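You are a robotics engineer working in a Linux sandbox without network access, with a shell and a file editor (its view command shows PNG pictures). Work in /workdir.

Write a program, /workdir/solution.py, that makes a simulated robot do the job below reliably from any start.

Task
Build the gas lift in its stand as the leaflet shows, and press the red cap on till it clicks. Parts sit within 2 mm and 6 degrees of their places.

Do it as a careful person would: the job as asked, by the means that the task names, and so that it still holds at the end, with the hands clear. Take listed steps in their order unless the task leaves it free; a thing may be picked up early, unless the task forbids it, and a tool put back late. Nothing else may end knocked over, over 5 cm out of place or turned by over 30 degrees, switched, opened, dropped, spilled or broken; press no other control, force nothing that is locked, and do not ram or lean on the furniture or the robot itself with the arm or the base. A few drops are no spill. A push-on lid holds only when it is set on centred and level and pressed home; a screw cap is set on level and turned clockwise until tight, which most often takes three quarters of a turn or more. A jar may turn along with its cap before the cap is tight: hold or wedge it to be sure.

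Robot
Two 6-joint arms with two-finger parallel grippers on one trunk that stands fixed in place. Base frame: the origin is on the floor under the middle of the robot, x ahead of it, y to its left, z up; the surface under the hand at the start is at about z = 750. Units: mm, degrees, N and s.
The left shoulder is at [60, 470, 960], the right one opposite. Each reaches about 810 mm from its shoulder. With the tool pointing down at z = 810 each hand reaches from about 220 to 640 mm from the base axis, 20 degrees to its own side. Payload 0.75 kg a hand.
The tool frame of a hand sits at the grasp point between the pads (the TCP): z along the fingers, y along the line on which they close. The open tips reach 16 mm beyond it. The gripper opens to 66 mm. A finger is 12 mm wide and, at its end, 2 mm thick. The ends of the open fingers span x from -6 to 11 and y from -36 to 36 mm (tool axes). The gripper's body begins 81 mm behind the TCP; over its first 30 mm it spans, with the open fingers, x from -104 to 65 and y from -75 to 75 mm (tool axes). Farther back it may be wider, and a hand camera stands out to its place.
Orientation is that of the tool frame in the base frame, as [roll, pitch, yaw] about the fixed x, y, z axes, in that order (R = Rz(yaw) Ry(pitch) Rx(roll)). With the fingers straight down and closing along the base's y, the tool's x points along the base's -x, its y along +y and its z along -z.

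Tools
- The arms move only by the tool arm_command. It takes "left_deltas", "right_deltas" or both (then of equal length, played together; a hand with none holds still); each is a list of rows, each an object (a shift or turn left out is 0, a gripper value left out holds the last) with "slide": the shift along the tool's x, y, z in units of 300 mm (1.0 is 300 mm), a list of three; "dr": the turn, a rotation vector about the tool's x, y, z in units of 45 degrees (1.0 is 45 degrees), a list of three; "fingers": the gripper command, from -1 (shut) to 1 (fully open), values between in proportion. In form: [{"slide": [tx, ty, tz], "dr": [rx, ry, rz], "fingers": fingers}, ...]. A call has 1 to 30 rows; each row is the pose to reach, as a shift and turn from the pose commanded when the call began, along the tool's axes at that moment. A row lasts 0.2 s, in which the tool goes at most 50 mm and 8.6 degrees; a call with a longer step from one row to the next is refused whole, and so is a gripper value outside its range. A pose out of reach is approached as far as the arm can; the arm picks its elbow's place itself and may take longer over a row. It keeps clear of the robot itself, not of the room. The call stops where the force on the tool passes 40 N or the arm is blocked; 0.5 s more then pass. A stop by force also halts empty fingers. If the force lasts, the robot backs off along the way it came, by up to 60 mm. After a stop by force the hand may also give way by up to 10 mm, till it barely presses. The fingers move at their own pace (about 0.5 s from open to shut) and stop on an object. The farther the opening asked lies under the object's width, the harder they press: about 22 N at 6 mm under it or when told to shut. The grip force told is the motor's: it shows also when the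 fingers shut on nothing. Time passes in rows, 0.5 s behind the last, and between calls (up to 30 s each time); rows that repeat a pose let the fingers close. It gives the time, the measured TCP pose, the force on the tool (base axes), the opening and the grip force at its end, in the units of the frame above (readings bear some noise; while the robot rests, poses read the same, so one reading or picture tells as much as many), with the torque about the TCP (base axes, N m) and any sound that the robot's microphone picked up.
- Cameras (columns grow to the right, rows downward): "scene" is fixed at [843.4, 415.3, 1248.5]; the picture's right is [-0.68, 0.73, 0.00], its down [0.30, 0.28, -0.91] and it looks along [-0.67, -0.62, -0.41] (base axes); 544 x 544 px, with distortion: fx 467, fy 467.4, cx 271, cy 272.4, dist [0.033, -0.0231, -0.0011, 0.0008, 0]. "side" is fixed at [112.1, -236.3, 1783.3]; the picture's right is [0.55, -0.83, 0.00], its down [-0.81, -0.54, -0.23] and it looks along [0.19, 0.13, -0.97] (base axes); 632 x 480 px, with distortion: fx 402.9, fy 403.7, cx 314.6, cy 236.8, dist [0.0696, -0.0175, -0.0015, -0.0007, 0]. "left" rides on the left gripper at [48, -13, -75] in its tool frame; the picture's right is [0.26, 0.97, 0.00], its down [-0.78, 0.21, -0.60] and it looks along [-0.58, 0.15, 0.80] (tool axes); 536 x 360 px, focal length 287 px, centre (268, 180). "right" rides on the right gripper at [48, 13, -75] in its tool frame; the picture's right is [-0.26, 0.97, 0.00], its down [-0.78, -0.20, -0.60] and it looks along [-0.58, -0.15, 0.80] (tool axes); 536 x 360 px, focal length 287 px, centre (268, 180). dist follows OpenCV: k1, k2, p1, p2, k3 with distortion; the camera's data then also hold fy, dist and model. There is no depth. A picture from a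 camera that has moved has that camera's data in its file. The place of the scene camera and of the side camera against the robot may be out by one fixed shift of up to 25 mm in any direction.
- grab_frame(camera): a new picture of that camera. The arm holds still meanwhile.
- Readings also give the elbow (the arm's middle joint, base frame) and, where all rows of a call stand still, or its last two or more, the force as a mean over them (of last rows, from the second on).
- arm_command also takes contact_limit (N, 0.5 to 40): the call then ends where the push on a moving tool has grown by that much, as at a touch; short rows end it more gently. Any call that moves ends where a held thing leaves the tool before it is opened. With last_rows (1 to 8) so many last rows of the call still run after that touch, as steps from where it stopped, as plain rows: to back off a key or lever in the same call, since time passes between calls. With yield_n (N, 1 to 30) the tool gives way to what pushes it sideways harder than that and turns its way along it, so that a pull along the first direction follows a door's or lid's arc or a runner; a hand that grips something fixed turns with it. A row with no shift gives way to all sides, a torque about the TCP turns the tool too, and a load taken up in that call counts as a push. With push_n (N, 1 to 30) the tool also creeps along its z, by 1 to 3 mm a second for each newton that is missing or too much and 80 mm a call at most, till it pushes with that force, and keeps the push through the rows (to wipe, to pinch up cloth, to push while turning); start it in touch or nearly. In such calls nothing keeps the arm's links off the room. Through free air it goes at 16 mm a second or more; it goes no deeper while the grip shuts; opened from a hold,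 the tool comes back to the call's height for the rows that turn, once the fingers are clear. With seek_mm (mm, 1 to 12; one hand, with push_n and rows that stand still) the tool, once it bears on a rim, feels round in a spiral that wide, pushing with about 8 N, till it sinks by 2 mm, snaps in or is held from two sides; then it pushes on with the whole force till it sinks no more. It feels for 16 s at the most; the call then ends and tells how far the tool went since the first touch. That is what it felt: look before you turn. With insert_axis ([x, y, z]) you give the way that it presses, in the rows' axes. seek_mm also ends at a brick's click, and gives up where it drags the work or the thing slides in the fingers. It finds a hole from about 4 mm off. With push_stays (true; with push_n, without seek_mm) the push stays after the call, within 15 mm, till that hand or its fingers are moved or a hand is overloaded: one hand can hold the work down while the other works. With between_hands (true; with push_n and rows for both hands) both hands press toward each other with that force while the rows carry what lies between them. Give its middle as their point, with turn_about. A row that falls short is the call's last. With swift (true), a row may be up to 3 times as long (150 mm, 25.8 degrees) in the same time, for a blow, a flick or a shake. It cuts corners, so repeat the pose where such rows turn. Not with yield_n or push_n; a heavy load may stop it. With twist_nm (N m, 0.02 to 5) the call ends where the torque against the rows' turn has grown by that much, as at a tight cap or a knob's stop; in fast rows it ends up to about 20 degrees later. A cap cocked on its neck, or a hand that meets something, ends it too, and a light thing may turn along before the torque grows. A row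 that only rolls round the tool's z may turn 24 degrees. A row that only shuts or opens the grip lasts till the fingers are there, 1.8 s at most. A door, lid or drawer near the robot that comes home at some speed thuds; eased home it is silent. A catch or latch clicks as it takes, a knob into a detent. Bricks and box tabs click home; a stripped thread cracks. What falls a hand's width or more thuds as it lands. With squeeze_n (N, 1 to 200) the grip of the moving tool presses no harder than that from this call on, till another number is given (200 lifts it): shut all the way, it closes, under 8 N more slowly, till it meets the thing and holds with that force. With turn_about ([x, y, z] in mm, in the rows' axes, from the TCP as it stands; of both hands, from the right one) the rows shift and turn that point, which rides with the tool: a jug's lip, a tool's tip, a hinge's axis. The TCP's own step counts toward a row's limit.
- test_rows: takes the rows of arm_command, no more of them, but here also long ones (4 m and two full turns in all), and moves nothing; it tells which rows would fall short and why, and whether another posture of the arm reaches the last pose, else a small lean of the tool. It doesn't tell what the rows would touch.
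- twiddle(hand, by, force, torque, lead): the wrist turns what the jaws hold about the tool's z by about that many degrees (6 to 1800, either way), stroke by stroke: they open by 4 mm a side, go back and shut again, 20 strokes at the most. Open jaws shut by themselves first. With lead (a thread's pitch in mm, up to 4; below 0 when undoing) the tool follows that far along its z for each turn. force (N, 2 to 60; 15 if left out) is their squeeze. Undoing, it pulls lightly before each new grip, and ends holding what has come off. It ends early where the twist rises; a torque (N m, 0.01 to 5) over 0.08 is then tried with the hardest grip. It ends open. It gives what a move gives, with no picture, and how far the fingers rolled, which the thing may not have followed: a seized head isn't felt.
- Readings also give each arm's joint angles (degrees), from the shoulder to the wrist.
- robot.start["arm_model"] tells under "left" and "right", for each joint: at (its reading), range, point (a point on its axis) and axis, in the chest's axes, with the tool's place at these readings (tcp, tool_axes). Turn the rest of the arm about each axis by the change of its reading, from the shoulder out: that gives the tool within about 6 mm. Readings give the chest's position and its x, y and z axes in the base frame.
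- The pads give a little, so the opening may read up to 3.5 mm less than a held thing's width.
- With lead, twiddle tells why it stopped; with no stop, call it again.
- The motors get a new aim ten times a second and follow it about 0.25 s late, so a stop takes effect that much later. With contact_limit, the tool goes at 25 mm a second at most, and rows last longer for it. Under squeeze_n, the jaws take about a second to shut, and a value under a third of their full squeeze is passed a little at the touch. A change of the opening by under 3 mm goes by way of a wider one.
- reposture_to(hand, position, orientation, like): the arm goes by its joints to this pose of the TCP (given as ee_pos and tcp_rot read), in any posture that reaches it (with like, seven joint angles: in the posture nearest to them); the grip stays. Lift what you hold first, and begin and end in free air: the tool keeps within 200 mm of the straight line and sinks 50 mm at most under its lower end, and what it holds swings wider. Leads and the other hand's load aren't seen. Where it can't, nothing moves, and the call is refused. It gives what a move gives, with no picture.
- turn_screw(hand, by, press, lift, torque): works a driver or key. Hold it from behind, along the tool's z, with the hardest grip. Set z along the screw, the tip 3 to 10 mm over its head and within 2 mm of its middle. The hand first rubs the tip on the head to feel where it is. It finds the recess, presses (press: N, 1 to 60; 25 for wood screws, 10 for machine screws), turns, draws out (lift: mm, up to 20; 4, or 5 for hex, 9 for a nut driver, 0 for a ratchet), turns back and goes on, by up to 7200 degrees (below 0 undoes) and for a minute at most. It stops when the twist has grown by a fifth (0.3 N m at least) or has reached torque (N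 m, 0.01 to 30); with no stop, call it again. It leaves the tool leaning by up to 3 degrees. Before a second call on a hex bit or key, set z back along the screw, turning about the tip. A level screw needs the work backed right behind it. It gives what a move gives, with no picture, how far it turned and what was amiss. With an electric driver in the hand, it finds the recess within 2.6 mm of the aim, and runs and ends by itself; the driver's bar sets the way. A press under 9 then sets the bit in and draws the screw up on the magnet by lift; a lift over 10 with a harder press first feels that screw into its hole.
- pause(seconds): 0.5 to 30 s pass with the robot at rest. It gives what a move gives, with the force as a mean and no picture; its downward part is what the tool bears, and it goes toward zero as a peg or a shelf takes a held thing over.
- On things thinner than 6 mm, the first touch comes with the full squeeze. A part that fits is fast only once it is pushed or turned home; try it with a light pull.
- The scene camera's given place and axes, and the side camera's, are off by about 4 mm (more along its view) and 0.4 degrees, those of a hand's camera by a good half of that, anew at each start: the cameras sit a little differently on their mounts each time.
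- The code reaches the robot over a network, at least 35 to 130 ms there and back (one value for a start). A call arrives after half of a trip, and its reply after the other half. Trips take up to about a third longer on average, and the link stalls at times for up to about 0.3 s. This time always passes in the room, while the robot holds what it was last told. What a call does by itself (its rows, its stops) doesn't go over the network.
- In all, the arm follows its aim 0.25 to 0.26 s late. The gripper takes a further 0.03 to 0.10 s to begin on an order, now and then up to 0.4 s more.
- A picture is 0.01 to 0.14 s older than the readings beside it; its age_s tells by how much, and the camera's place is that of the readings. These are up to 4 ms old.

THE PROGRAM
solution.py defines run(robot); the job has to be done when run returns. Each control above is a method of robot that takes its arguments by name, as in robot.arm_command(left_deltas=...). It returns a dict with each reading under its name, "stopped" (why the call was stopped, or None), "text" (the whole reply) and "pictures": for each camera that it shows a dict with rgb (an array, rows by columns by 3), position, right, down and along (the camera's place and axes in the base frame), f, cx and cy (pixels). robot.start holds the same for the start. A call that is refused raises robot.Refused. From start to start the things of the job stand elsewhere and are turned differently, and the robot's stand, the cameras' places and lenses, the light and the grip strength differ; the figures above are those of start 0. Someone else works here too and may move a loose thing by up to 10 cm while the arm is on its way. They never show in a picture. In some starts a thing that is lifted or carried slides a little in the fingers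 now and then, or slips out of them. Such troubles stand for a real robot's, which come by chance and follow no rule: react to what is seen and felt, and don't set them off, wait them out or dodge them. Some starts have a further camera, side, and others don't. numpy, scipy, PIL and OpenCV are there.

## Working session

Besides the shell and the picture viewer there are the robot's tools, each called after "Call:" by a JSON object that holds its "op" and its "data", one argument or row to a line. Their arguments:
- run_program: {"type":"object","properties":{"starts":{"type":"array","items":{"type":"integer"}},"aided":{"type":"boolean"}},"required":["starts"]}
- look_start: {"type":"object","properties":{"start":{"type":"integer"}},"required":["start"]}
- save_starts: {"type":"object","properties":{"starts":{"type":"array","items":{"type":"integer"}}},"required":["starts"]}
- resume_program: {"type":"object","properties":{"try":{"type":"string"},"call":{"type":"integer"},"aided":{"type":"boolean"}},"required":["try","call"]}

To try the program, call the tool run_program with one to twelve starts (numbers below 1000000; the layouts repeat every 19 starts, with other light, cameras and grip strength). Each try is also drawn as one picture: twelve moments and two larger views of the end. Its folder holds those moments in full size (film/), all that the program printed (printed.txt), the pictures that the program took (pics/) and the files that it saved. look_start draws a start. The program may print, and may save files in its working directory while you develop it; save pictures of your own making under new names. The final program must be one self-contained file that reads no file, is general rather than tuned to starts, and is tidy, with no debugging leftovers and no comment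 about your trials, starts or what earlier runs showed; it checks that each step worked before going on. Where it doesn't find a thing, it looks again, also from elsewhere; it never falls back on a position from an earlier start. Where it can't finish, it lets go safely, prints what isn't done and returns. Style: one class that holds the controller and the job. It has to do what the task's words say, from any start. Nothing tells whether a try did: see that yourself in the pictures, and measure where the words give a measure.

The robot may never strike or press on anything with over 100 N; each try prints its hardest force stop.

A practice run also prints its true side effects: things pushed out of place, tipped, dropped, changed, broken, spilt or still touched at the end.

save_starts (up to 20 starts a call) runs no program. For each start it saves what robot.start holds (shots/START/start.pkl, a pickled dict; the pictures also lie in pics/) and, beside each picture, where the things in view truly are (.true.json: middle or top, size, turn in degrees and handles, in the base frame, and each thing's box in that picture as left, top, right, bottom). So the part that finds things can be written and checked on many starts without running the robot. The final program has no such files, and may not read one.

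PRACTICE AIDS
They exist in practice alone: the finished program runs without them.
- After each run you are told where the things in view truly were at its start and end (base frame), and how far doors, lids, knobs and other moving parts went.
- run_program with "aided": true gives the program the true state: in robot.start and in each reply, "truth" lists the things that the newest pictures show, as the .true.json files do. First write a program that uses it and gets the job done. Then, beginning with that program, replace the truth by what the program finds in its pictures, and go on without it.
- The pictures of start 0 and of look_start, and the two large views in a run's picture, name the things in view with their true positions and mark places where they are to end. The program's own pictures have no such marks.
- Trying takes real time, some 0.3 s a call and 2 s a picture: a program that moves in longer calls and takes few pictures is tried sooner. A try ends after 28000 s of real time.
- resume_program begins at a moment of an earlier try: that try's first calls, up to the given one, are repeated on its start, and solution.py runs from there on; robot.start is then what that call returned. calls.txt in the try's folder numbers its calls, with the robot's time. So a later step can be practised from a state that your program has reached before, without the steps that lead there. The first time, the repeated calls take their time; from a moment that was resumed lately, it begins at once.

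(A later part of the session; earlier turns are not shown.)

```bash
cd /workdir && cat src/c_vision.py
```

```text
    # ---------------------------------------------------------------- pictures

    def look(self, hand):
        """Take a picture with a hand's camera and correct that arm's model by it."""
        picture = self.robot.grab_frame(camera=hand)["pictures"][hand]
        view = self.make_view(hand, picture)
        self.calibrate(view)
        self.views = self.views[-39:] + [view]
        return view

    def make_view(self, hand, picture):
        rgb = np.asarray(picture["rgb"], np.float32)
        grain = np.abs(rgb - cv2.GaussianBlur(rgb, (0, 0), 1.5)).mean(2)[:90]
        view = SimpleNamespace(
            hand=hand, rgb=cv2.GaussianBlur(rgb, (0, 0), 0.6), colours=colour_masks(rgb),
            noise=0.6 + np.median(grain), focal=picture["f"], edge_maps={},
            centre=np.array([picture["cx"], picture["cy"]]) - 0.5, joints=self.joints[hand].copy(),
            opening=self.opening(hand), load=self.load(hand), anchors=set(), doubts=set())
        self.place_view(view)
        return view

    def place_view(self, view):
        """Give a view its pose and its finger mask from the present calibration."""
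        errors = self.errors(view.hand)
        view.tool = true_frames(view.hand, view.joints, errors, view.load)[3]
        view.camera = view.tool @ camera_mount(view.hand, errors)
        hidden = np.zeros(view.rgb.shape[:2], np.uint8)
        for side, first in zip(*grid((-1, 1), range(3))):
            corners = finger_corners(FINGER[first:first + 2], view.opening, side)
            pixels = self.pixels(view, carried(inv(view.camera) @ view.tool, corners))
            cv2.fillConvexPoly(hidden, cv2.convexHull(pixels.round().astype(np.int32)), 1)
        rim = 7 if view.hand in self.mounted else 25
        view.free = cv2.dilate(hidden, np.ones((rim, rim), np.uint8)) == 0
        view.free[:3] = view.free[-3:] = view.free[:, :3] = view.free[:, -3:] = False

    @staticmethod
    def pixels(view, points):
        """Where points given in the camera's frame fall in its picture."""
        depth = np.maximum(points[..., 2:], 1.0)
        return np.clip(view.focal * points[..., :2] / depth + view.centre, -9000, 9000)

    def project(self, view, pose, points, tangents):
        """Pixels and unit normals of edge points of a thing posed in the camera's frame."""
        pixels = self.pixels(view, carried(pose, points))
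        along = self.pixels(view, carried(pose, points + 0.2 * tangents)) - pixels
        return pixels, along[..., ::-1] * (-1, 1) / (norm(along, axis=-1, keepdims=True) + 1e-9)

    @staticmethod
    def cells(view, pixels):
        """Row and column indices of pixels, clamped to the picture's (never free) border."""
        rows, columns = view.free.shape
        return (np.clip(pixels[..., 1] + 0.5, 0, rows - 1).astype(int),
                np.clip(pixels[..., 0] + 0.5, 0, columns - 1).astype(int))

    def in_sight(self, view, points, solids):
        """Which points (base frame) neither fingers nor solids hide in a view."""
        seen = view.free[self.cells(view, self.pixels(view, carried(inv(view.camera), points)))]
        seen[seen] = ~hidden_by(solids, view.camera[:3, 3], points[seen])
        return seen

    @staticmethod
    def profiles(image, pixels, normals, offsets):
        """An image's values along the normals, averaged a little along the edge."""
        lines = pixels[:, None] + offsets[:, None] * normals[:, None]
        along = normals[:, None, ::-1] * (-1, 1)
        return sum(cv2.remap(image, (lines + side * along).astype(np.float32), None,
                             cv2.INTER_LINEAR, borderMode=cv2.BORDER_REPLICATE)
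                   for side in (-1.5, 0, 1.5)) / 3

    def colour_edges(self, view, colour, pixels, normals, reach):
        """Along each outward normal: how far off the colour ends, and whether it does."""
        offsets = np.arange(-reach - 3, reach + 4.0)
        evidence = ((view.colours[colour] - 0.5) * view.free).astype(np.float32)
        sums = np.cumsum(self.profiles(evidence, pixels, normals, offsets), 1)
        best, rows = sums[:, 3:-3].argmax(1) + 3, np.arange(len(pixels))
        step = 2 * sums[rows, best] - sums[rows, best - 3] - sums[rows, best + 3]
        return offsets[best] + 0.5, (step > 2.0).astype(float)

    def sharp_edges(self, view, pixels, normals, reach, innermost=False):
        """Along each normal: how far off the best or innermost edge lies, and how clear it is."""
        offsets = np.arange(-reach - 1.5, reach + 1.6, 0.5)
        values = self.profiles(view.rgb, pixels, normals, offsets)
        slope, offsets = norm(values[:, 4:] - values[:, :-4], axis=-1), offsets[3:-3]
        before, here, after = slope[:, :-2], slope[:, 1:-1], slope[:, 2:]
        peaks = here * ((here >= before) & (here >= after))
        first = (peaks > 0.3 * peaks.max(1, keepdims=True)).argmax(1)
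        strongest = (peaks / (1 + (offsets / reach) ** 2)).argmax(1)
        best = (np.arange(len(pixels)), np.where(innermost, first, strongest))
        bend = np.maximum(2 * here[best] - before[best] - after[best], 1e-6)
        fraction = np.clip((after[best] - before[best]) / (2 * bend), -0.5, 0.5)
        clear = np.clip(peaks[best] / view.noise / 3 - 0.5, 0, 1)
        return offsets[best[1]] + 0.5 * fraction, clear

    # ---------------------------------------------------------------- calibration

    def errors(self, hand):
        return self.state[STATE[hand]]

    def landmark(self, name, state=None):
        """Pose of the middle of the top of the board's or the stand's plate."""
        x, y, yaw = np.moveaxis((self.state if state is None else state)[..., STATE[name]], -1, 0)
        return shift(x, y, PLATE) @ turn("z", yaw)

    def seen_from(self, view, name, state):
        """Pose of a landmark, or of the fingers, in a view's camera frame for filter states."""
        errors = state[..., STATE[view.hand]]
        mount = camera_mount(view.hand, errors)
        if name == "fingers":
            return inv(mount)
        tool = true_frames(view.hand, view.joints, errors, view.load)[3]
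        return inv(tool @ mount) @ self.landmark(name, state)

    def fade_local_error(self, hand, joints):
        """What a picture told beyond the arm's model holds only near the posture it was taken in."""
        keep = np.exp(-norm(joints - self.faded_at[hand]) / 25)
        local = STATE[hand][LOCAL]
        self.state[local] *= keep
        self.covariance[local] *= keep
        self.covariance[:, local] *= keep
        self.covariance[local, local] += (1 - keep ** 2) * ARM_SPREAD[LOCAL] ** 2
        self.faded_at[hand] = joints.copy()

    def loosen(self, name, millimetres):
        """Allow for a landmark having been shifted."""
        if name in LANDMARKS:
            self.covariance[STATE[name], STATE[name]] += (millimetres * np.array([1, 1, 0.35])) ** 2

    def sightings(self, views, names):
        """The edges of the landmarks, and of the parts built on the stand, that each view should show."""
        found, solids = [], self.solids(held=True)
        for view, name in itertools.product(views, names):
            colour, half = LANDMARKS[name]
            edges = [plate_outline(half, name == "stand")]
            for part in (part for part in self.parts[1:] if part.fitted and name == "stand"):
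                points, tangents, shown = round_outline(part, (inv(self.pose_of(part)) @ view.camera)[:3, 3], 24)
                edges.append((points[shown > 0] + (0, 0, part.seat), tangents[shown > 0], -shown[shown > 0]))
            points, tangents, sides = map(np.concatenate, zip(*edges))
            seen = self.in_sight(view, carried(self.landmark(name), points), solids)
            if seen.sum() >= 12:
                found.append(SimpleNamespace(view=view, name=name, colour=colour, points=points[seen],
                                             tangents=tangents[seen], sides=sides[seen]))
        return found

    def calibrate(self, view):
        """Update the filter by the landmarks in a view, the nearer first; note those that don't fit."""
        self.fade_local_error(view.hand, view.joints)
        self.place_view(view)
        names = sorted(self.found, key=lambda name: norm((self.landmark(name) - view.tool)[:2, 3]))
        for sight in self.sightings([view], names):
            if self.update_filter([sight], 9, strict=True):
                view.anchors.add(sight.name)
            elif len(sight.points) > 25:
                view.doubts.add(sight.name)
        self.place_view(view)

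    def calibrate_mount(self, views):
        """Find how the camera sits on the hand from the fingers, sharp in the mean of all views."""
        mean = SimpleNamespace(**vars(views[0]))
        mean.rgb, mean.edge_maps = np.mean([view.rgb for view in views], 0), {}
        points, tangents = finger_outline(mean.opening)
        guesses = np.zeros((21 ** 3, len(ARM_SPREAD)))
        guesses[:, MOUNT] = np.column_stack(grid(*[np.linspace(-3.3, 3.3, 21)] * 3, 0, 0, 0)) * ARM_SPREAD[MOUNT]
        pixels, normals = self.project(mean, inv(camera_mount(mean.hand, guesses)), points, tangents)
        best = guesses[self.edge_scores(mean, pixels, normals, 2).mean(1).argmax()]
        self.state[STATE[mean.hand][MOUNT]] = best[MOUNT]
        if self.update_filter([SimpleNamespace(view=mean, name="fingers", colour=None, points=points,
                                               tangents=tangents, sides=np.zeros(len(points)))], 5):
            self.mounted.add(mean.hand)

    def measure(self, sight, state, reach):
        """Find a sighting's edges near where a state puts them, and how they move with the state."""
        view = sight.view
        sight.used = np.concatenate([STATE[view.hand], STATE.get(sight.name, [])]).astype(int)
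        probes = np.vstack([np.zeros(len(state)), 0.01 * np.eye(len(state))[sight.used]])
        poses = self.seen_from(view, sight.name, state + probes)
        pixels, normals = self.project(view, poses[0], sight.points, sight.tangents)
        moved = self.pixels(view, carried(poses[1:], sight.points)) - pixels
        sight.slopes = 100 * (moved * normals).sum(-1).T
        if sight.colour and reach > 9:
            sight.misfit, sight.clear = self.colour_edges(view, sight.colour, pixels, normals, reach)
        else:
            sight.misfit, sight.clear = self.sharp_edges(view, pixels, normals, reach + 2, sight.sides > 0)
        sight.wanted = sight.misfit + sight.slopes @ (state - self.state)[sight.used]

    def update_filter(self, sightings, reach, strict=False):
        """Iterated Kalman update, from coarse to fine; refused where too few edges match."""
        state, size = self.state, len(self.state)
        while reach >= 2:
            for sight in sightings:
                self.measure(sight, state, reach)
            for width in (0.5 * reach, 0.25 * reach, 0.12 * reach):
                information, pull = np.zeros((size, size)), np.zeros(size)
                for sight in sightings:
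                    weights = np.diag(sight.clear / max(1, 0.3 * reach) ** 2
                                      / (1 + (sight.misfit / max(width, 0.7)) ** 2) ** 2)
                    # Glare makes a plate look larger, and each of several views has its own error.
                    loose = np.column_stack([0.3 * (sight.sides > 0), (len(sightings) > 1)
                                             * sight.slopes[:, LOCAL] * ARM_SPREAD[LOCAL]])
                    weights -= weights @ loose @ inv(np.eye(7) + loose.T @ weights @ loose) @ loose.T @ weights
                    information[np.ix_(sight.used, sight.used)] += sight.slopes.T @ weights @ sight.slopes
                    pull[sight.used] += sight.slopes.T @ weights @ sight.wanted
                covariance = self.covariance @ inv(np.eye(size) + information @ self.covariance)
                state = self.state + covariance @ pull
                for sight in sightings:
                    sight.misfit = sight.wanted - sight.slopes @ (state - self.state)[sight.used]
            reach = int(reach * 0.7)
        matched = np.concatenate([(np.abs(sight.misfit) < 1.3) & (sight.clear > 0.5) for sight in sightings])
        sides = [matched[sightings[0].sides == side] for side in range(1, 5)] if strict else []
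        on_plate = np.concatenate([sight.sides > 0 for sight in sightings])
        share = max(matched.mean(), matched[on_plate].sum() / (on_plate.sum() + 8))
        if share < 0.55 or any(side.sum() < 0.2 * len(side) - 1.5 for side in sides):
            return False
        self.state, self.covariance = state, (covariance + covariance.T) / 2
        return True

    def find_landmark(self, name, views):
        """Match the plate's rectangle to its colour on a map of the table made from the views."""
        colour, half = LANDMARKS[name]
        xs, ys = np.arange(100, 660, 5.0), np.arange(-560, 560, 5.0)
        points = np.column_stack(grid(xs, ys, [PLATE]))
        votes, counts = np.zeros(len(points)), np.full(len(points), 0.5)
        for view in views:
            cells = self.cells(view, self.pixels(view, carried(inv(view.camera), points)))
            votes += view.free[cells] * (2 * view.colours[colour][cells] - 1)
            counts += view.free[cells]
        evidence = (votes / counts).reshape(len(xs), len(ys))
        patch = np.column_stack(grid(np.arange(-190, 191, 5.0), np.arange(-190, 191, 5.0), [0]))
        best = (0.0,)
        for yaw in np.arange(-45, 45, 3):
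            beyond = (np.abs(carried(turn("z", -yaw), patch)[:, :2]) - half).max(1)
            inside, around = beyond < 0, (beyond > 0) & (beyond < 25)
            kernel = (inside / inside.sum() - around / around.sum()).reshape(77, 77) / 2
            match = cv2.filter2D(evidence, -1, kernel, borderType=cv2.BORDER_CONSTANT)
            best = max(best, (match.max(), *points[match.argmax(), :2], yaw))
        if best[0] > 0.4:
            self.state[STATE[name]] = best[1:]
            self.found.add(name)
```

```bash
cd /workdir && cat src/d_parts.py
```

```text
    # ---------------------------------------------------------------- finding parts

    def edge_scores(self, view, pixels, normals, slack):
        """How clear an edge with that normal lies within slack pixels of each pixel (up to 1)."""
        if slack not in view.edge_maps:
            if not view.edge_maps:
                view.edge_maps[0] = directed_edges(view.rgb)
            disc = cv2.getStructuringElement(cv2.MORPH_ELLIPSE, (2 * slack + 1,) * 2)
            layers = [cv2.GaussianBlur(cv2.dilate(layer, disc), (0, 0), 0.5 * slack)
                      for layer in view.edge_maps[0]]
            layers = [layer - 0.6 * cv2.blur(layer, (10 * slack + 11,) * 2) for layer in layers]
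            view.edge_maps[slack] = np.array(layers).astype(np.int8)
        direction = np.round(np.arctan2(normals[..., 1], normals[..., 0]) * 8 / np.pi).astype(int) % 8
        return view.edge_maps[slack][(direction, *self.cells(view, pixels))] / 100

    def match(self, part, views, poses, slack, solids=None):
        """How well poses of a part fit the views, to within slack mm, and how much of it shows."""
        merit, shown = np.zeros(len(poses)), np.zeros(len(poses))
        middle = np.array([[0, 0, part.height / 2]])
        for view in views:
            local = inv(view.camera) @ poses
            centres = carried(local, middle)[:, 0]
            near = np.flatnonzero((centres[:, 2] > 40) & np.all(
                np.abs(centres[:, :2]) < view.centre / view.focal * centres[:, 2:] + middle[0, 2], 1))
            if not len(near):
                continue
            local = local[near]
            points, tangents, weights = round_outline(part, inv(local)[:, :3, 3], 14 if slack > 2 else 28)
            pixels, normals = self.project(view, local, points, tangents)
            cells = self.cells(view, pixels)
            weights *= self.in_sight(view, carried(poses[near], points), solids) if solids else view.free[cells]
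            scale = np.log2(slack * view.focal / np.median(centres[near, 2]))
            fit = self.edge_scores(view, pixels, normals, 2 ** int(np.clip(scale + 0.3, 0, 4)))
            if part.colour:
                inner = self.cells(view, self.pixels(view, carried(local, 0.78 * points + 0.22 * middle)))
                outer = norm(points[..., :2], axis=-1) > 0.9 * part.radius
                fit = np.where(view.colours[part.colour][inner] | ~view.free[inner] | ~outer, fit, -0.3)
            merit[near] += (weights * fit).mean(1)
            shown[near] += weights.mean(1)
        return merit, shown

    def best_guesses(self, part, views, place, guesses, spread):
        """Home in on the best of many guesses; place turns their rows of numbers into poses."""
        def rank(rows, slack):
            merit, shown = self.match(part, views, place(*rows.reshape(-1, len(spread)).T), slack)
            return (merit / (shown + 0.3 * np.sqrt(len(views)))).reshape(rows.shape[:-1])

        scores = np.concatenate([rank(rows, 6) for rows in np.array_split(guesses, len(guesses) // 5000 + 1)])
        for keep, slack in ((120, 4), (50, 3), (20, 1.5), (10, 1), (6, 0.6)):
            guesses = guesses[np.argsort(-scores)[:keep]]
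            jitter = self.random.normal(size=(len(guesses), 30, len(spread))) * spread * slack
            jitter[:, 0] = 0
            tried = guesses[:, None] + jitter
            scores = rank(tried, slack)
            guesses, scores = tried[np.arange(len(tried)), scores.argmax(1)], scores.max(1)
        return place(*guesses[np.argsort(-scores)].T)

    def fit_outline(self, part, views, pose, spread, axes=np.eye(4)):
        """Fit a part's outline to sharp edges; spread is how far it may shift and turn on the axes."""
        frame = axes.copy()
        frame[:3, 3] = (pose @ shift(z=part.height / 2))[:3, 3]
        solids, spread = self.solids(held=True, without=[part.name]), np.array(spread, float)
        step, probes = np.zeros(6), np.vstack([np.zeros(6), 0.01 * np.eye(6)])
        for reach in (8, 5, 4, 3, 3):
            poses = frame @ nudge(step + probes) @ inv(frame) @ pose
            rows = []
            for view in views:
                local = inv(view.camera) @ poses
                points, tangents, weights = round_outline(part, inv(local[0])[:3, 3], 48)
                weights *= self.in_sight(view, carried(poses[0], points), solids)
                pixels, normals = self.project(view, local[0], points, tangents)
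                slopes = 100 * ((self.pixels(view, carried(local[1:], points)) - pixels) * normals).sum(-1)
                gaps, clear = self.sharp_edges(view, pixels, normals, reach)
                rows.append(np.column_stack([slopes.T, gaps, 0.5 * weights * clear]))
            *slopes, misfit, clear = np.concatenate(rows).T
            slopes = np.array(slopes)
            wanted = misfit + step @ slopes
            for width in (reach, 0.5 * reach, 0.35 * reach):
                weighted = slopes * clear / (1 + (misfit / width) ** 2) ** 2
                step = np.linalg.solve(weighted @ slopes.T + np.diag(spread ** -2), weighted @ wanted)
                misfit = wanted - step @ slopes
        return frame @ nudge(step) @ inv(frame) @ pose

    def likeness(self, part, views, pose):
        """The share of a part's outline at this pose that the views bear out."""
        merit, shown = self.match(part, views, pose[None], 1, self.solids(held=True, without=[part.name]))
        return merit[0] / (shown[0] + 0.05)

    def resting(self, part, x, y, heading, tilt):
        """Poses of a part with its middle over x, y, let down onto the table or a plate."""
        poses = shift(x, y) @ turn("z", heading) @ turn("y", tilt) @ shift(z=-part.height / 2)
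        angle, z = grid(np.arange(12) * np.pi / 6, part.steps[0][1:])
        rims = carried(poses, np.column_stack([part.radius * np.cos(angle), part.radius * np.sin(angle), z]))
        plates = [solid for solid in self.solids() if solid.name in LANDMARKS]
        raised = distance_to(plates, rims * (1, 1, 0) + (0, 0, PLATE - 1)) < 0
        return shift(z=(np.where(raised, PLATE, TABLE) - rims[..., 2]).max(-1)) @ poses

    def search(self, part, views, near=None):
        """Find a loose part near a point or anywhere on the table; gives its pose, or None."""
        x, y = grid(np.arange(165, 640, 10.0), np.arange(-540, 540, 10.0))
        spots = np.column_stack([x, y, np.full(len(x), TABLE + 6 + min(part.radius, part.height / 2))])
        others = self.solids(held=True, without=[part.name, "table", "post", *LANDMARKS])
        spots = spots[distance_to(others, spots) > part.radius - 12]
        if near is not None:
            spots = spots[norm((spots - near)[:, :2], axis=1) < 20]
        votes, counts = np.zeros(len(spots)), np.zeros(len(spots))
        for view in views:
            cells = self.cells(view, self.pixels(view, carried(inv(view.camera), spots)))
            coloured = view.colours.get(part.colour, view.free).astype(np.uint8)
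            votes += view.free[cells] * cv2.dilate(coloured, np.ones((15, 15), np.uint8))[cells]
            counts += view.free[cells]
        spots = spots[votes > 0.5 * counts]
        if not len(spots):
            return None
        families = [([0], [0], 0)]
        if part.height > 10:
            families.append((np.arange(0, 360 if part.kind == "cylinder" else 180, 15), [90], 0))
        if part.height < 30:
            families.append((np.arange(0, 360, 30), [20, 40, 65], 2.5))
        found = []
        for headings, tilts, leeway in families:
            spot, heading, tilt = grid(range(len(spots)), headings, tilts)
            pose = self.best_guesses(
                part, views, lambda *numbers: self.resting(part, *numbers),
                np.column_stack([spots[spot, :2], heading, tilt]),
                (0.7, 0.7, 50 / max(part.height, 20), leeway))[0]
            spread = (3, 3, 2, 8, 8, 8) if leeway else (3, 3, 0.5, 0.01, 0.01, 8)
            pose = self.right_way_round(part, views, self.fit_outline(part, views, pose, spread))
            found.append((self.likeness(part, views, pose) - 0.02 * leeway, pose))
        self.trace = [(round(f[0], 2), round(float(tilt_of(f[1])))) for f in found]
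        likeness, pose = max(found, key=lambda entry: entry[0])
        return pose if likeness > 0.33 else None

    def right_way_round(self, part, views, pose):
        """The pose or its reverse: the open end is the one that looks hollow, else the lower one."""
        both = np.array([pose, pose @ shift(z=part.height) @ turn("x", 180)])
        if part.kind == "cylinder":
            return pose
        hollow = 0.03 * both[:, 2, 2]
        if part.kind in ("tube", "cap"):
            ring = turn("z", np.arange(0, 360, 20))[:, :3, 0] * part.radius
            solids = self.solids(held=True, without=[part.name])
            for view, end in itertools.product(views, range(2)):
                eye = (inv(both[end]) @ view.camera)[:3, 3]
                rings = [carried(both[end], share * ring) for share in (0.28, 0.8)]
                if eye[2] < -0.2 * norm(eye) and self.in_sight(view, rings[0], solids).all():
                    inner, outer = (np.percentile(view.rgb[self.cells(view, self.pixels(
                        view, carried(inv(view.camera), points)))].sum(1), 30) + 9 for points in rings)
                    hollow[end] += (np.clip(np.log(outer / inner), 0, 0.3) - 0.12) * -eye[2] / norm(eye)
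        return both[hollow.argmax()]

    def ripple(self, part, view, pose):
        """How clearly a flat part's top face shows the ring of balls that marks the cage."""
        angle, radius = grid(np.arange(96) * np.pi / 48, BALL_CIRCLE + np.array([-1.2, 0, 1.2]))
        ring = carried(pose, np.column_stack(
            [radius * np.cos(angle), radius * np.sin(angle), 0 * angle + part.steps[0][2]]))
        seen = self.in_sight(view, ring, self.solids(held=True, without=[part.name]))
        shade = np.log(view.rgb[self.cells(view, self.pixels(view, carried(inv(view.camera), ring)))].sum(1) + 9)
        sectors = shade.reshape(BALLS, -1, 3)[seen.reshape(BALLS, -1).all(1)]
        if len(sectors) < 4:
            return np.nan
        return np.median(sectors - sectors.mean(1, keepdims=True), 0).std()

    def look_closer(self, part):
        """Picture a part from three sides to be sure how it lies."""
        pose, views = self.pose_of(part), []
        middle = (pose @ shift(z=part.height / 2))[:3, 3]
        for bearing in np.degrees(np.arctan2(pose[1, 2], pose[0, 2])) + (0, 180, 90):
            side = turn("z", bearing)[:3, 0] + (0, 0, 0.5)
            views.append(self.look_at(self.hand_for(middle), middle, 130 + 0.7 * part.height, side))
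        better = self.search(part, [view for view in views if view], middle)
        self.note(part, pose if better is None else better)

    def hand_for(self, point):
        """The empty hand that is nearest to a point."""
        return max((hand for hand in HANDS if not self.held(hand)), key=lambda hand: SIDE[hand] * point[1])

    def confirm(self, part, view):
        """Correct a resting part's place by a close view, or note that it has gone."""
        lean = 0.01 if tilt_of(part.local) < 3 else 1.5
        pose = self.fit_outline(part, [view], self.pose_of(part), (2, 2, 0.3, lean, lean, 2))
        self.trace = self.likeness(part, [view], pose)
        if self.trace < 0.25:
            part.carrier = None
            raise Trouble(f"the {part.name} isn't where it was")
        self.note(part, pose)

    def check_grip(self, part):
        """See how a part sits in the fingers now: much as it did, or slid and swung."""
        view = self.look(part.carrier)

        def place(x, z, swing):
            return view.tool @ shift(x, 0, z + 12) @ turn("y", swing) @ shift(z=-12) @ part.local

        guesses = np.column_stack(grid(np.arange(-12, 13, 4), np.arange(-16, 21, 4), np.arange(-88, 89, 4)))
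        poses = [self.fit_outline(part, [view], pose, (2, 0.7, 2, 1.5, 3, 1.5), view.tool)
                 for pose in (place(0, 0, 0), self.best_guesses(part, [view], place, guesses, (0.6, 0.6, 1))[0])]
        likeness = np.array([self.likeness(part, [view], pose) for pose in poses])
        self.trace = likeness
        part.local = inv(view.tool) @ poses[(likeness - (0, 0.06)).argmax()]
        return view
```

```bash
cd /workdir && cat src/e_plan.py; cat src/f_job.py
```

```text
    # ---------------------------------------------------------------- choosing hand and grasp

    @staticmethod
    def seat_of(part):
        """A part's berth on the stand; entry is how far above it the part first meets boss or rod."""
        top = BOSS_HEIGHT if part.kind == "cylinder" else ROD_TIP
        return SimpleNamespace(carrier="stand", local=shift(z=part.seat), entry=top - part.seat,
                               drop=part.drop, final=True)

    @staticmethod
    def headroom(part):
        """How far the fingers rise from their hold on a part to be clear of it."""
        height, depth = part.hold
        return max(part.height - height + depth + 25, 50)

    @staticmethod
    def lies_flat(part):
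        """Whether a thin part lies right on the table or a plate, with no room for the tips below it."""
        return (part.height < 10 and part.carrier not in HANDS
                and part.local[2, 3] < (TABLE if part.carrier == "table" else 0) + 3)

    @staticmethod
    def way_out(tools):
        """The steepest direction in which open fingers can leave what is between them."""
        closing = tools[..., :3, 1]
        way = (0, 0, 1) - closing[..., 2:] * closing
        return way / np.maximum(norm(way, axis=-1, keepdims=True), 0.1)

    def awkwardness(self, hand, part, tools, rise):
        """A cost for each pose of the tool at a part and up to rise above it; inf if it can't be."""
        lifts = np.array([0, 0.3, 1])[:, None, None] * rise * self.way_out(tools)
        joints, valid = self.reach(hand, at(lifts) @ tools)
        usable = np.flatnonzero(valid.all(0) & (tools[:, 2, 2] < -0.48) & (np.abs(tools[:, 2, 1]) < 0.65))
        joints, opening = joints[:, usable], 2 * part.radius + FINGER_ROOM
        floor = ["table", "post", *LANDMARKS]
        below = self.clearance(hand, joints[0], [s for s in self.solids() if s.name in floor], opening)
        around = self.clearance(hand, joints, self.solids(without=[part.name, *floor]), opening).min(0)
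        strain = np.maximum(COMFORT - np.minimum(joints - JOINT_MIN, JOINT_MAX - joints), 0) / COMFORT
        cost = (2 * (strain ** 2).sum(-1).max(0) + 3 * np.maximum(1 - around / 25, 0) ** 2
                + (np.abs(joints[0, :, 5]) / 300) ** 2 + 4 * tools[usable, 2, 1] ** 2
                + ((180 - tilt_of(tools[usable])) / 40) ** 2)
        costs = np.full(len(tools), np.inf)
        costs[usable] = np.where((below > 1) & (around > 2.5), cost, np.inf)
        return costs

    def rest_places(self, part, tilt):
        """Berths in which a part can be set down, upright or lying: free pegs, or clear spots."""
        others = self.solids(without=[part.name, "table", "board"])
        if part.height < 10:
            pegs = [SimpleNamespace(carrier="board", local=shift(*peg, PEG_SEAT), entry=8, drop=0, final=False)
                    for peg in PEGS]
            others = [solid for solid in others if solid.name != "post"]
            return [peg for peg in pegs if distance_to(others, self.pose_of(peg)[:3, 3]) > 16]
        size = max(part.radius, part.height / 2) if tilt else part.radius
        nearest = self.bench[0, 3] - TABLE_EDGE + size
        x, y, heading = np.random.default_rng(0).uniform((nearest, -250, 0), (520, 250, 360), (900, 3)).T
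        spots = np.column_stack([x, y, np.full(len(x), PLATE + 3)])
        on_board = carried(inv(self.landmark("board")), spots)[:, :2]
        level = np.abs((np.abs(on_board) - LANDMARKS["board"][1]).max(1)) > size + 5
        good = np.flatnonzero(level & (distance_to(others, spots) > size + 8))[:40]
        return [SimpleNamespace(carrier="table", local=pose, entry=0, drop=0, final=False)
                for pose in self.resting(part, x[good], y[good], heading[good], tilt)]

    def plan(self, part):
        """The best hand and grasp for a part, and its next berth: its seat, or a rest on the way."""
        pitches = np.arange(-150, 151, 10)
        pitch, spin = grid(pitches, np.arange(0, 360, 7.5))
        height, depth = (part.height / 2,) * 2 if self.lies_flat(part) else part.hold
        height = np.interp(np.abs(pitch), (50, 80, 100, 130), (height, *[part.height / 2] * 2, part.height - height))
        grasps = shift(z=height) @ turn("z", spin) @ turn("y", 180 + pitch) @ at((0, 0, depth) - FINGERTIP)

        def costs_at(pose, rise, every):
            costs = [self.awkwardness(hand, part, pose @ grasps[::every], rise) for hand in HANDS]
            return np.reshape(costs, (2, len(pitches), -1))

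        if part.carrier in HANDS:
            here = np.full((2, len(pitches), 1), np.inf)
            held_pitch = np.degrees(np.arctan2(part.local[0, 2], -part.local[2, 2]))
            here[HANDS.index(part.carrier), np.abs(pitches - held_pitch).argmin()] = 0
        else:
            here = costs_at(shift(z=2.3 * self.lies_flat(part)) @ self.pose_of(part), self.headroom(part), 1)
        berth = self.seat_of(part)
        rise = max(berth.entry + 25 - berth.drop, self.headroom(part) - 15)
        stand = costs_at(shift(z=berth.drop) @ self.pose_of(berth), rise, 2).min(2)
        least, ideal, most = part.pitch
        stand += np.where((pitches < least) | (pitches > most), np.inf, ((pitches - ideal) / 22) ** 2)
        best = here + stand[..., None]
        for tilt, extra, onward in ((0, 4, stand), (90, 20, np.where(np.abs(pitches) <= 40, 0, np.inf))):
            for rest in self.rest_places(part, tilt) if best.min() > extra + 1 else []:
                there = costs_at(self.pose_of(rest), self.headroom(part), 3).min(2)
                total = here + there[..., None] + min((there + onward).min(), 20) + extra
                if total.min() < best.min():
                    best, berth = total, rest
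        if np.isinf(best.min()):
            raise Trouble(f"neither hand can deal with the {part.name}")
        hand, *grasp = np.unravel_index(best.argmin(), best.shape)
        self.trace = (best.min(), pitches[grasp[0]])
        return HANDS[hand], grasps.reshape(len(pitches), -1, 4, 4)[tuple(grasp)], berth

    # ---------------------------------------------------------------- the job

    def survey(self):
        """Look over the table with the empty hands, and find whatever isn't known."""
        hands = [hand for hand in HANDS if not self.held(hand)]
        lost = [name for name in LANDMARKS if name not in self.found]
        self.views = []
        for hand in hands:
            self.park(hand)
            for x, y in ((300, 320), (450, 250), (290, 150), (440, 60), (330, -40), (400, -130)):
                self.look_at(hand, (x, y * SIDE[hand], TABLE), 370)
            if hand not in self.mounted:
                self.calibrate_mount([view for view in self.views if view.hand == hand])
        overview = list(self.views)
        if lost:
            self.find_landmarks(lost)
            for hand, name in itertools.product(hands[::-1], lost * 2):
                self.look_at(hand, self.landmark(name)[:3, 3], 320)
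            for view in overview:
                self.calibrate(view)
        homes = [shift(*SOCKET), None, *(shift(*peg, PEG_SEAT) for peg in PEGS), None, None]
        missing = [(part, home) for part, home in zip(self.parts, homes) if not part.carrier]
        for part, home in sorted(missing, key=lambda entry: -entry[0].height):
            pose = None if home is None else self.landmark("board") @ home
            if pose is None or self.likeness(part, self.views, pose) < 0.2:
                pose = self.search(part, self.views)
            if pose is not None:
                self.note(part, pose)
        for part, _ in missing:
            if part.carrier and (tilt_of(part.local) > 3 or part.kind == "cap"):
                self.look_closer(part)

    def find_landmarks(self, names):
        for name in names:
            self.loosen(name, 30)
            self.find_landmark(name, self.views)
        prior = self.covariance
        for reach in (60 if self.bench is None else 25, 12):
            self.covariance = prior
            for view in self.views:
                self.place_view(view)
            self.update_filter(self.sightings(self.views, names), reach)
        if self.bench is None:
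            self.bench = at(self.landmark("board")[:3, 3])

    def pick(self, part):
        """Take a part up, and see how it sits in the fingers."""
        hand, grasp, _ = self.plan(part)
        way = self.way_out(self.pose_of(part) @ grasp)
        self.park(HANDS[hand == "left"])
        self.travel(hand, self.reach(hand, at(self.headroom(part) * way) @ self.pose_of(part) @ grasp)[0],
                    2 * part.radius + FINGER_ROOM)
        for height, tolerance in ((30, 2.5), (6, 1.3)):
            self.confirm(part, self.look(hand))
            if not self.settle(hand, at(height * way) @ self.pose_of(part) @ grasp, tolerance):
                part.carrier = None
                raise Trouble(f"something is in the way at the {part.name}")
        if self.sink(hand, self.pose_of(part) @ grasp, 6, -8 if self.lies_flat(part) else 0) is not None:
            self.ease(hand)
        self.stay(hand, 0, 5)
        self.loosen(part.carrier, 2)
        if abs(self.opening(hand) + 1.5 - 2 * part.radius) > 3.5:
            self.stay(hand, 2 * part.radius + FINGER_ROOM)
            part.carrier = None
            raise Trouble(f"the fingers didn't get hold of the {part.name}")
        lift = 50 + part.height * (tilt_of(part.local) > 45)
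        self.note(part, self.pose_of(part), hand)
        part.local[1, 3] = 0
        self.withdraw(hand, lift)

    def bring(self, part, berth):
        """Carry a held part over a berth; gives its turn about the berth's axis."""
        hand, spins = part.carrier, turn("z", np.arange(0, 360, 5))
        height = berth.entry + 25
        tools = self.pose_of(berth) @ spins @ inv(part.local)
        joints = self.reach(hand, shift(z=height) @ tools)[0]
        costs = self.awkwardness(hand, part, shift(z=berth.drop + 3) @ tools, height - berth.drop - 12)
        costs += norm(joints - self.joints[hand], axis=1) / 500
        if np.isinf(costs.min()):
            raise Trouble(f"the {part.name} sits too crooked in the fingers")
        self.park(HANDS[hand == "left"])
        self.travel(hand, joints[costs.argmin()])
        return spins[costs.argmin()]

    def lower(self, part, berth):
        """Lower a held part into a berth, feeling for the way in wherever it is held up."""
        hand, spin = part.carrier, self.bring(part, berth)
        height = berth.entry + 8
        home = 4.5 if berth.entry and part.kind != "cap" else 10
        for attempt, offset in enumerate(((0, 0), *FEELING)):
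            if berth.carrier in self.check_grip(part).doubts and attempt < 2 and part.doubts < 2:
                part.doubts += 1
                self.found.discard(berth.carrier)
                raise Trouble(f"the {berth.carrier} isn't where it was")
            tool = self.pose_of(berth) @ spin @ inv(part.local)
            tool = at(turn("z", np.degrees(np.arctan2(tool[1, 0], tool[0, 0])))[:3, :2] @ offset) @ tool
            if not self.settle(hand, shift(z=height) @ tool, 1.1 if attempt and berth.entry else 3):
                height += 8
            elif attempt:
                held_up = self.sink(hand, tool, height, berth.drop or -12)
                self.loosen(berth.carrier, 1)
                if held_up is None and not berth.drop:
                    raise Trouble(f"there is nothing under the {part.name}")
                if held_up is None or held_up < berth.drop + home:
                    return
                height = held_up + 8
            else:
                continue
            self.steer(hand, shift(z=height + 3) @ tool)
        raise Trouble(f"the {part.name} won't go on")

    def let_go(self, part, berth):
        hand = part.carrier
        self.ease(hand)
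        self.note(part, self.pose_of(berth))
        self.stay(hand, 2 * part.radius + FINGER_ROOM)
        self.withdraw(hand, max(berth.entry + 25, self.headroom(part)))

    def is_seated(self, part):
        """See from two sides whether a part sits on the stand where it belongs."""
        seat = self.pose_of(self.seat_of(part))
        point = seat[:3, 3] + (0, 0, 0.7 * part.height)
        hand = self.hand_for(point)
        views = [self.look_at(hand, point, 150 + 0.6 * part.height, (x, SIDE[hand], 0.5)) for x in (-1.5, 0.5)]
        views = [view for view in views if view]
        seat = self.pose_of(self.seat_of(part))
        pose = self.fit_outline(part, views, seat, (1, 1, 2, 1, 1, 1))
        self.trace = (self.likeness(part, views, pose), *(pose - seat)[:3, 3], tilt_of(pose),
                      *[self.ripple(part, view, pose) * 100 for view in views])
        return self.trace[0] > 0.25 and norm((pose - seat)[:3, 3]) < 5

    def press_cap(self, cap):
        """Press the held cap down till it clicks."""
        hand = cap.carrier
        tool = self.aim(hand)
        for depth in range(4, 44, 4):
            stopped = self.steer(hand, shift(z=-depth) @ tool, 4)
            status(self, hand, depth)
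            if "click" in self.reply["text"] or stopped:
                break
        self.check_grip(cap)

    def advance(self, part):
        """Take a part one stage on: to its seat, or to a rest on the way there."""
        if len(self.found) < 2 or not all(other.carrier for other in self.parts if other is part or other.height > 100):
            self.survey()
            return
        if part.carrier not in HANDS:
            self.pick(part)
        self.check_grip(part)
        berth = self.plan(part)[2]
        self.lower(part, berth)
        if berth.final and part.kind == "cap":
            self.press_cap(part)
        self.let_go(part, berth)
        part.fitted = berth.final and self.is_seated(part)
        if berth.final and not part.fitted:
            part.carrier = None
            raise Trouble(f"the {part.name} isn't on its seat")

    def stand_back(self):
        for hand in HANDS:
            self.withdraw(hand, max(TABLE + 240 - self.tool(hand)[2, 3], 0))
            self.park(hand)

    def build(self):
        for _ in range(40):
            try:
                part = next((part for part in self.parts if not part.fitted), None)
                if self.troubled or not part:
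                    self.stand_back()
                    self.troubled = False
                if not part:
                    print("The gas lift is built and its cap is on.")
                    return
                self.advance(part)
            except Trouble as trouble:
                print(f"Trouble: {trouble}.")
                self.troubled = True


def run(robot):
    GasLiftBuilder(robot).build()
```

```bash
cd /workdir && cat dev/harness.py dev/spy.py dev/e14.py dev/off.py dev/show.py dev/t_doubt.py dev/ed.py build.py dev/calls.py; ls runs; df -h . | tail -1
```

```text
# ======== development only
import pickle, time, traceback, os
np.set_printoptions(suppress=True,precision=2,linewidth=200,legacy='1.25')
_f=None
def P(*a):
    global _f
    if _f is None: _f=open('out.txt','w')
    print(*a,file=_f,flush=True)
def strip(r):
    r=dict(r)
    if 'pictures' in r: r['pictures']={k:{a:b for a,b in v.items() if a!='rgb'} for k,v in r['pictures'].items()}
    return r
class Recorder:
    def __init__(s,robot):
        s.robot=robot; s.start=robot.start; s.Refused=robot.Refused; s.log=[('start',{},strip(robot.start))]; s.truth={}; s.npic=0; s.marks=[]; s.note(robot.start)
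    def note(s,r):
        s.fresh=r.get('truth') or []
        for t in s.fresh: s.truth[t['name']]=t
    def __getattr__(s,name):
        def call(**kw):
            try: r=getattr(s.robot,name)(**kw)
            except s.Refused as e:
                s.log.append((name,kw,str(e))); P('REFUSED',name,e); raise
            s.log.append((name,kw,strip(r)))
            if name=='grab_frame': s.npic+=1; s.note(r)
            if r.get('stopped'): P('  #%d STOPPED'%(len(s.log)-1),r['stopped'])
            return r
        return call
    def save(s): pickle.dump(s.log,open('log.pkl','wb')); pickle.dump(s.marks,open('marks.pkl','wb'))
def run(robot):
    rec=Recorder(robot)
    try: main(rec)
    except Exception: P(traceback.format_exc()); print(traceback.format_exc()[-600:])
    finally: rec.save()
TN={'tube':'outer tube','cap':'retaining cap','buffer':'rubber buffer','cylinder':'gas cylinder','washer':'bearing washer','cage':'ball cage'}
def V(a,n=1): return '['+' '.join('%g'%(x+0) for x in np.round(np.ravel(a).astype(float),n))+']'
def tru(g,p):
    if p.carrier is None: return 'none'
    pose=g.pose_of(p); c=(pose@shift(z=p.height/2+(1 if p.kind in('cylinder','cap') else 0)))[:3,3]
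    ts=[t for t in g.robot.fresh if t['name']==TN[p.kind]]; st=g.robot.truth.get('gas lift stand')
    s='m%s/%.0f'%(V(c-g.landmark('stand')[:3,3]),tilt_of(pose))
    if ts and st:
        t=min(ts,key=lambda t:norm(t['centre']-c)); s+=' t%s/%s'%(V(np.array(t['centre'])-[*st['centre'][:2],762]),t['tilt'])
    return s
def gstr(G): return V(G[:3,3])+V(np.degrees([np.arctan2(G[0,2],-G[2,2]),np.arcsin(G[1,2])]))
def spy(name,after):
    if not hasattr(GasLiftBuilder,name): return
    old=getattr(GasLiftBuilder,name)
    def new(g,*a,**k):
        try: r=old(g,*a,**k)
        except Trouble as e:
            if not hasattr(e,'told'): P('#%d p%d %s TROUBLE %s'%(len(g.robot.log)-1,g.robot.npic-1,name,e),V(g.likes[-2:],2)); e.told=1
            raise
        t=after(g,r,*a,**k)
        if t: P('#%d p%d %s'%(len(g.robot.log)-1,g.robot.npic-1,t))
        return r
    setattr(GasLiftBuilder,name,new)
def keep(g,p,v,tag):
    g.robot.marks.append((g.robot.npic-1,tag,p.kind,inv(v.camera)@(v.tool@p.local if p.carrier in HANDS else g.pose_of(p)))); return ''
def an(v): return ''.join(a[0] for a in v.anchors)+''.join('?'+a[0] for a in v.doubts)
GasLiftBuilder.likes=[]; GasLiftBuilder.forces=[]
spy('likeness',lambda g,r,*a:g.likes.append(r))
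spy('bearing',lambda g,r,*a:g.forces.append(r))
def pitch_of(G): G=inv(G); return np.degrees(np.arctan2(G[0,2],-G[2,2]))
spy('plan',lambda g,r,p,*a:('' if r[2].final else 'rest %s/%.0f'%(V(g.pose_of(r[2])[:3,3],0),tilt_of(r[2].local))) if p.carrier in HANDS else '=== %s %s pitch %.0f %s q%s'%(p.name,r[0],pitch_of(r[1]),'' if r[2].final else 'relay',V(g.reach(r[0],g.pose_of(p)@r[1])[0],0)))
spy('confirm',lambda g,r,p,v:'confirm %.2f %s %s %s'%(g.likes[-1],tru(g,p),an(v),'rip %.1f'%(100*g.ripple(p,v,g.pose_of(p))) if p.height<10 else '')+keep(g,p,v,'c'))
spy('check_grip',lambda g,v,p,*a:'cg %s w%.1f %s %s %s'%(V(g.likes[-2:],2),g.opening(p.carrier),gstr(p.local),tru(g,p),an(v))+keep(g,p,v,'g'))
spy('search',lambda g,r,p,*a:'search %s %s %s'%(p.kind,None if r is None else V((r@shift(z=p.height/2))[:3,3],0)+'/%.0f'%tilt_of(r),V(g.likes[-3:],2)))
spy('sink',lambda g,r,h,t,a,b,*_:'sink %.0f..%.0f -> %s F%s lag%s'%(a,b,r and round(r,1),V(g.forces[-6:]),V((g.tool(h)-g.aim(h))[:3,3])))
spy('is_seated',lambda g,r,p:'seated %s %s %s'%(r,V(g.trace,2),tru(g,p))+keep(g,p,g.views[-1],'s'))
for n in('advance','stand_back','pick','lower','survey','travel','let_go'): spy(n,lambda *a,**k:'')
def status(g,h,tag):
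    P('#%d'%(len(g.robot.log)-1),tag,'lag',V((g.tool(h)-g.aim(h))[:3,3]),'F',V(g.reply[h+'_force'],0),'w',g.opening(h),[l for l in g.reply['text'].split('\n') if not l.startswith(('left_','right_','chest','time_s')) and 'joints allow' not in l])
import copy
_look=GasLiftBuilder.look
def look(g,hand):
    s={k:copy.deepcopy(v) for k,v in vars(g).items() if k in('state','parts','found','mounted','joints','faded_at','bench','command','wanted','lean','trim')}; s['covariance']=g.covariance.copy(); s['reply']=strip(g.reply)
    with open('snaps.pkl','ab') as f: pickle.dump(s,f)
    return _look(g,hand)
GasLiftBuilder.look=look
def main(rec):
    g=GasLiftBuilder(rec); old=g.stand_back; n=[0]
    def sb():
        n[0]+=1
        if n[0]>9: raise SystemError('too many troubles')
        old()
    g.stand_back=sb; g.build(); P('cpu',time.process_time())
"""offline: rebuild the builder's state from a run's log (views only)"""
import sys,glob,pickle,time,json,os,re
from PIL import Image
_src=''.join(open(f).read() for f in sorted(glob.glob('/workdir/src/*.py')))
for a in [a for a in sys.argv[1:] if '=>' in a]:
    o,n=a.split('=>'); assert o in _src,o; _src=_src.replace(o,n); sys.argv.remove(a)
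exec(compile(_src,'/workdir/solution.py','exec'))
np.set_printoptions(suppress=True,precision=2,linewidth=200,legacy='1.25')
def pics(run):
    """yield (call index, hand, picture, last reply, truth)"""
    log=pickle.load(open(run+'/log.pkl','rb')); files=[f for f in sorted(glob.glob(run+'/pics/*.png'),key=lambda f:int(os.path.basename(f).split('_')[0])) if '/000_' not in f]
    k=0; last=log[0][2]
    for i,(name,kw,r) in enumerate(log):
        if isinstance(r,str): continue
        if name=='grab_frame':
            h=kw['camera']; p=dict(r['pictures'][h]); p['rgb']=np.array(Image.open(files[k]).convert('RGB')); p['file']=files[k]; k+=1
            yield i,h,p,last,r.get('truth')
        elif 'left_ee_pos' in r: last=r
def truth_of(start):
    T={}
    for f in glob.glob(f'/workdir/shots/{start%19}/pics/*.true.json'):
        for t in json.load(open(f))['things']: T[t['name']]=t
    return T
def surveyed(run,n=20):
    log=pickle.load(open(run+'/log.pkl','rb'))
    g=GasLiftBuilder(SimpleNamespace(start=log[0][2])); g.rest=pics(run)
    for k,(i,h,p,r,t) in enumerate(g.rest):
        g.read(r); g.robot.grab_frame=lambda camera:{'pictures':{h:p}}; g.look(h).file=p['file']
        if k==11:
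            for h in HANDS: g.calibrate_mount([v for v in g.views if v.hand==h])
            for name in LANDMARKS: g.find_landmark(name,g.views)
            prior=g.covariance
            for reach in (60,12):
                g.covariance=prior
                for v in g.views: g.place_view(v)
                g.update_filter(g.sightings(g.views,LANDMARKS),reach); g.parts[0].pose=g.landmark('board')@shift(*SOCKET)
        if k==n-1: break
    return g
def draw(g,part,view,pose,size=160,half=None):
    local=inv(view.camera)@pose; pts,tan,w=round_outline(part.shape,inv(local)[:3,3],40); px=g.pixels(view,carried(local,pts))
    c=(px.max(0)+px.min(0))/2; half=half or (px.max(0)-px.min(0)).max()*0.65+4; s=size/2/half
    M=np.array([[s,0,size/2-s*c[0]],[0,s,size/2-s*c[1]]]); im=cv2.warpAffine(view.rgb,M,(size,size),flags=cv2.INTER_CUBIC)
    if part.kind=='tube': im=255*(np.clip(im,0,255)/255)**0.55
    im=np.clip(im,0,255).astype(np.uint8)[...,::-1].copy()
    for p in px[w>0]: cv2.circle(im,tuple(np.round(M@[*p,1]).astype(int).tolist()),0 if size<200 else 1,(0,255,0),-1)
    return im
def sheet(ims,cols,out):
    while len(ims)%cols: ims.append(0*ims[0])
    cv2.imwrite(out,np.vstack([np.hstack(ims[i:i+cols]) for i in range(0,len(ims),cols)]))
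def marks(g,v):
    im=np.clip(v.rgb,0,255).astype(np.uint8)[...,::-1].copy()
    for name in LANDMARKS:
        L=inv(v.camera)@g.landmark(name); pts=plate_outline(LANDMARKS[name][1])[0][::2]
        for p in g.pixels(v,carried(L,pts)): cv2.circle(im,tuple(p.round().astype(int).tolist()),1,(0,255,0) if v.anchors else (0,0,255),-1)
    return im

def snaps(run,want=None):
    """yield (pic index, builder as it was before the look, hand, truth)"""
    f=open(run+'/snaps.pkl','rb')
    for k,(i,h,p,r,t) in enumerate(pics(run)):
        s=pickle.load(f)
        if want is None or k in want:
            g=GasLiftBuilder(SimpleNamespace(start=r,grab_frame=lambda camera,p=p,h=h:{'pictures':{h:p}}))
            for new,old in zip(g.parts,s.pop('parts')): new.carrier,new.local,new.fitted=old.carrier,old.local,old.fitted
            vars(g).update(s); yield k,g,h,t
def V(a,n=1): return '['+' '.join('%g'%(x+0) for x in np.round(np.ravel(a).astype(float),n))+']'
"""show.py RUN [pic indices]: overlays of fitted parts. env Z=zoom crop size, FULL=1, N=no overlay"""
exec(open('/workdir/dev/off.py').read())
run=sys.argv[1]; M=pickle.load(open(run+'/marks.pkl','rb')); want=[int(a) for a in sys.argv[2:]]
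files=[f for f in sorted(glob.glob(run+'/pics/*.png'),key=lambda f:int(os.path.basename(f).split('_')[0])) if '/000_' not in f]; ims=[]
Z=int(os.environ.get('Z',0)); FULL=os.environ.get('FULL')
for k in want or sorted({m[0] for m in M}):
    im=cv2.imread(files[k]); im=(255*(im/255)**0.75).astype(np.uint8); px=[]; c=np.array([268,150.])
    for _,tag,kind,local in [m for m in M if m[0]==k]:
        pts,tan,w=round_outline(SimpleNamespace(radius=SHAPES[kind]["steps"][0][0],**SHAPES[kind]),inv(local)[:3,3],32); P=carried(local,pts[w>0])
        px+=list(287.2*P[:,:2]/np.maximum(P[:,2:],1)+(267.5,179.5)); c=np.clip(np.mean(px,0),0,(536,360))
    s=1; o=np.zeros(2)
    if Z:
        o=np.clip((c-Z/2).round(),0,np.array([536,360])-Z).astype(int); s=400/Z; im=cv2.resize(im[o[1]:o[1]+Z,o[0]:o[0]+Z],(400,400),interpolation=cv2.INTER_CUBIC)
    elif not FULL: o=np.array([118,0]); im=im[:300,118:418].copy()
    if not os.environ.get('N'):
        for p in px: cv2.circle(im,tuple((((p-o+0.5)*s-0.5)*16).round().astype(int).tolist()),16,(0,255,0),-1,cv2.LINE_AA,4)
    cv2.putText(im,str(k),(3,14),0,0.5,(0,255,255),1); ims.append(im)
sheet(ims,min(len(ims),3 if FULL else 4 if Z else 5),'/workdir/my/a.png')
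exec(open('/workdir/dev/off.py').read())
ims=[]; n=0
for run in sys.argv[1:]:
  for k,g,h,t in snaps(run):
    old=g.update_filter; bad=[]
    def uf(s,*a,**kw):
        global n
        r=old(s,*a,**kw); n+=1
        bad[:]=[b for b in bad if b.name!=s[0].name]
        if not r: bad.append(s[0])
        return r
    g.update_filter=uf; v=g.look(h)
    for s in bad:
        if s.name not in v.doubts: continue
        m=(np.abs(s.misfit)<1.3)&(s.clear>0.5); print(run[5:],k,s.name,' '.join('%d:%d/%d(%.1f)'%(d,m[s.sides==d].sum(),(s.sides==d).sum(),np.median(s.misfit[s.sides==d])) for d in range(-1,5) if (s.sides==d).any()))
        im=(255*(np.clip(v.rgb,0,255)/255)**0.75).astype('u1')[...,::-1].copy()
        for p,ok in zip(g.pixels(v,carried(inv(v.camera)@g.landmark(s.name),s.points)),m): cv2.circle(im,tuple(p.round().astype(int).tolist()),1,(0,255,0) if ok else (0,0,255),-1)
        cv2.putText(im,str(k),(3,18),0,0.7,(0,255,255),2); ims.append(cv2.resize(im[:300],None,fx=.75,fy=.75,interpolation=cv2.INTER_AREA))
print(len(ims),'of',n)
if ims: sheet(ims[:12],4,'my/a.png')
def sub(f,*pairs):
    f='/workdir/'+f; s=open(f).read()
    for a,b in pairs:
        assert a in s,(f,a); s=s.replace(a,b)
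    open(f,'w').write(s)
def between(f,a,b,new):
    f='/workdir/'+f; s=open(f).read(); i=s.index(a); j=s.index(b,i+1) if b else len(s); open(f,'w').write(s[:i]+new+s[j:])
A,B,C,D,E,F=('src/'+n+'.py' for n in('a_head','b_motion','c_vision','d_parts','e_plan','f_job'))
import sys,glob
src=''.join(open(f).read() for f in sorted(glob.glob('/workdir/src/*.py')))
if len(sys.argv)>1: src+=open('/workdir/dev/harness.py').read()+''.join(open(f).read() for f in sys.argv[1:])
open('/workdir/solution.py','w').write(src); compile(src,'solution.py','exec'); print(src.count('\n'),'lines')
import pickle,sys,numpy as np
L=pickle.load(open(sys.argv[1]+'/log.pkl','rb'))
for i in range(int(sys.argv[2]),min(int(sys.argv[3])+1,len(L))):
    n,kw,r=L[i]
    if n=='arm_command' and not isinstance(r,str):
        h='left' if 'left_deltas' in kw else 'right'; rows=kw[h+'_deltas']
        print(i,h[0],len(rows),round(rows[0].get('fingers',9),2),r['time_s'],r[h+'_ee_pos'],r[h+'_force'],'w',r[h+'_gripper_width'],r[h+'_grasp_force'],[l[:90] for l in r['text'].split('\n') if not l.startswith(('left_','right_','chest','time_s')) and 'joints allow' not in l] or '')
    else: print(i,n)
002_start1
003_start1
005_start1
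005_start12
005_start20
006_start1
007_start1
008_start0
009_start1
010_start0
010_start1
010_start11
010_start17
010_start2
010_start3
010_start4
010_start9
011_start13
012_start13
013_start1
013_start12
013_start13
013_start2
014_start13
014_start2
015_start13
015_start2
/dev/vda        252G  2.2G   79G   3% /
```

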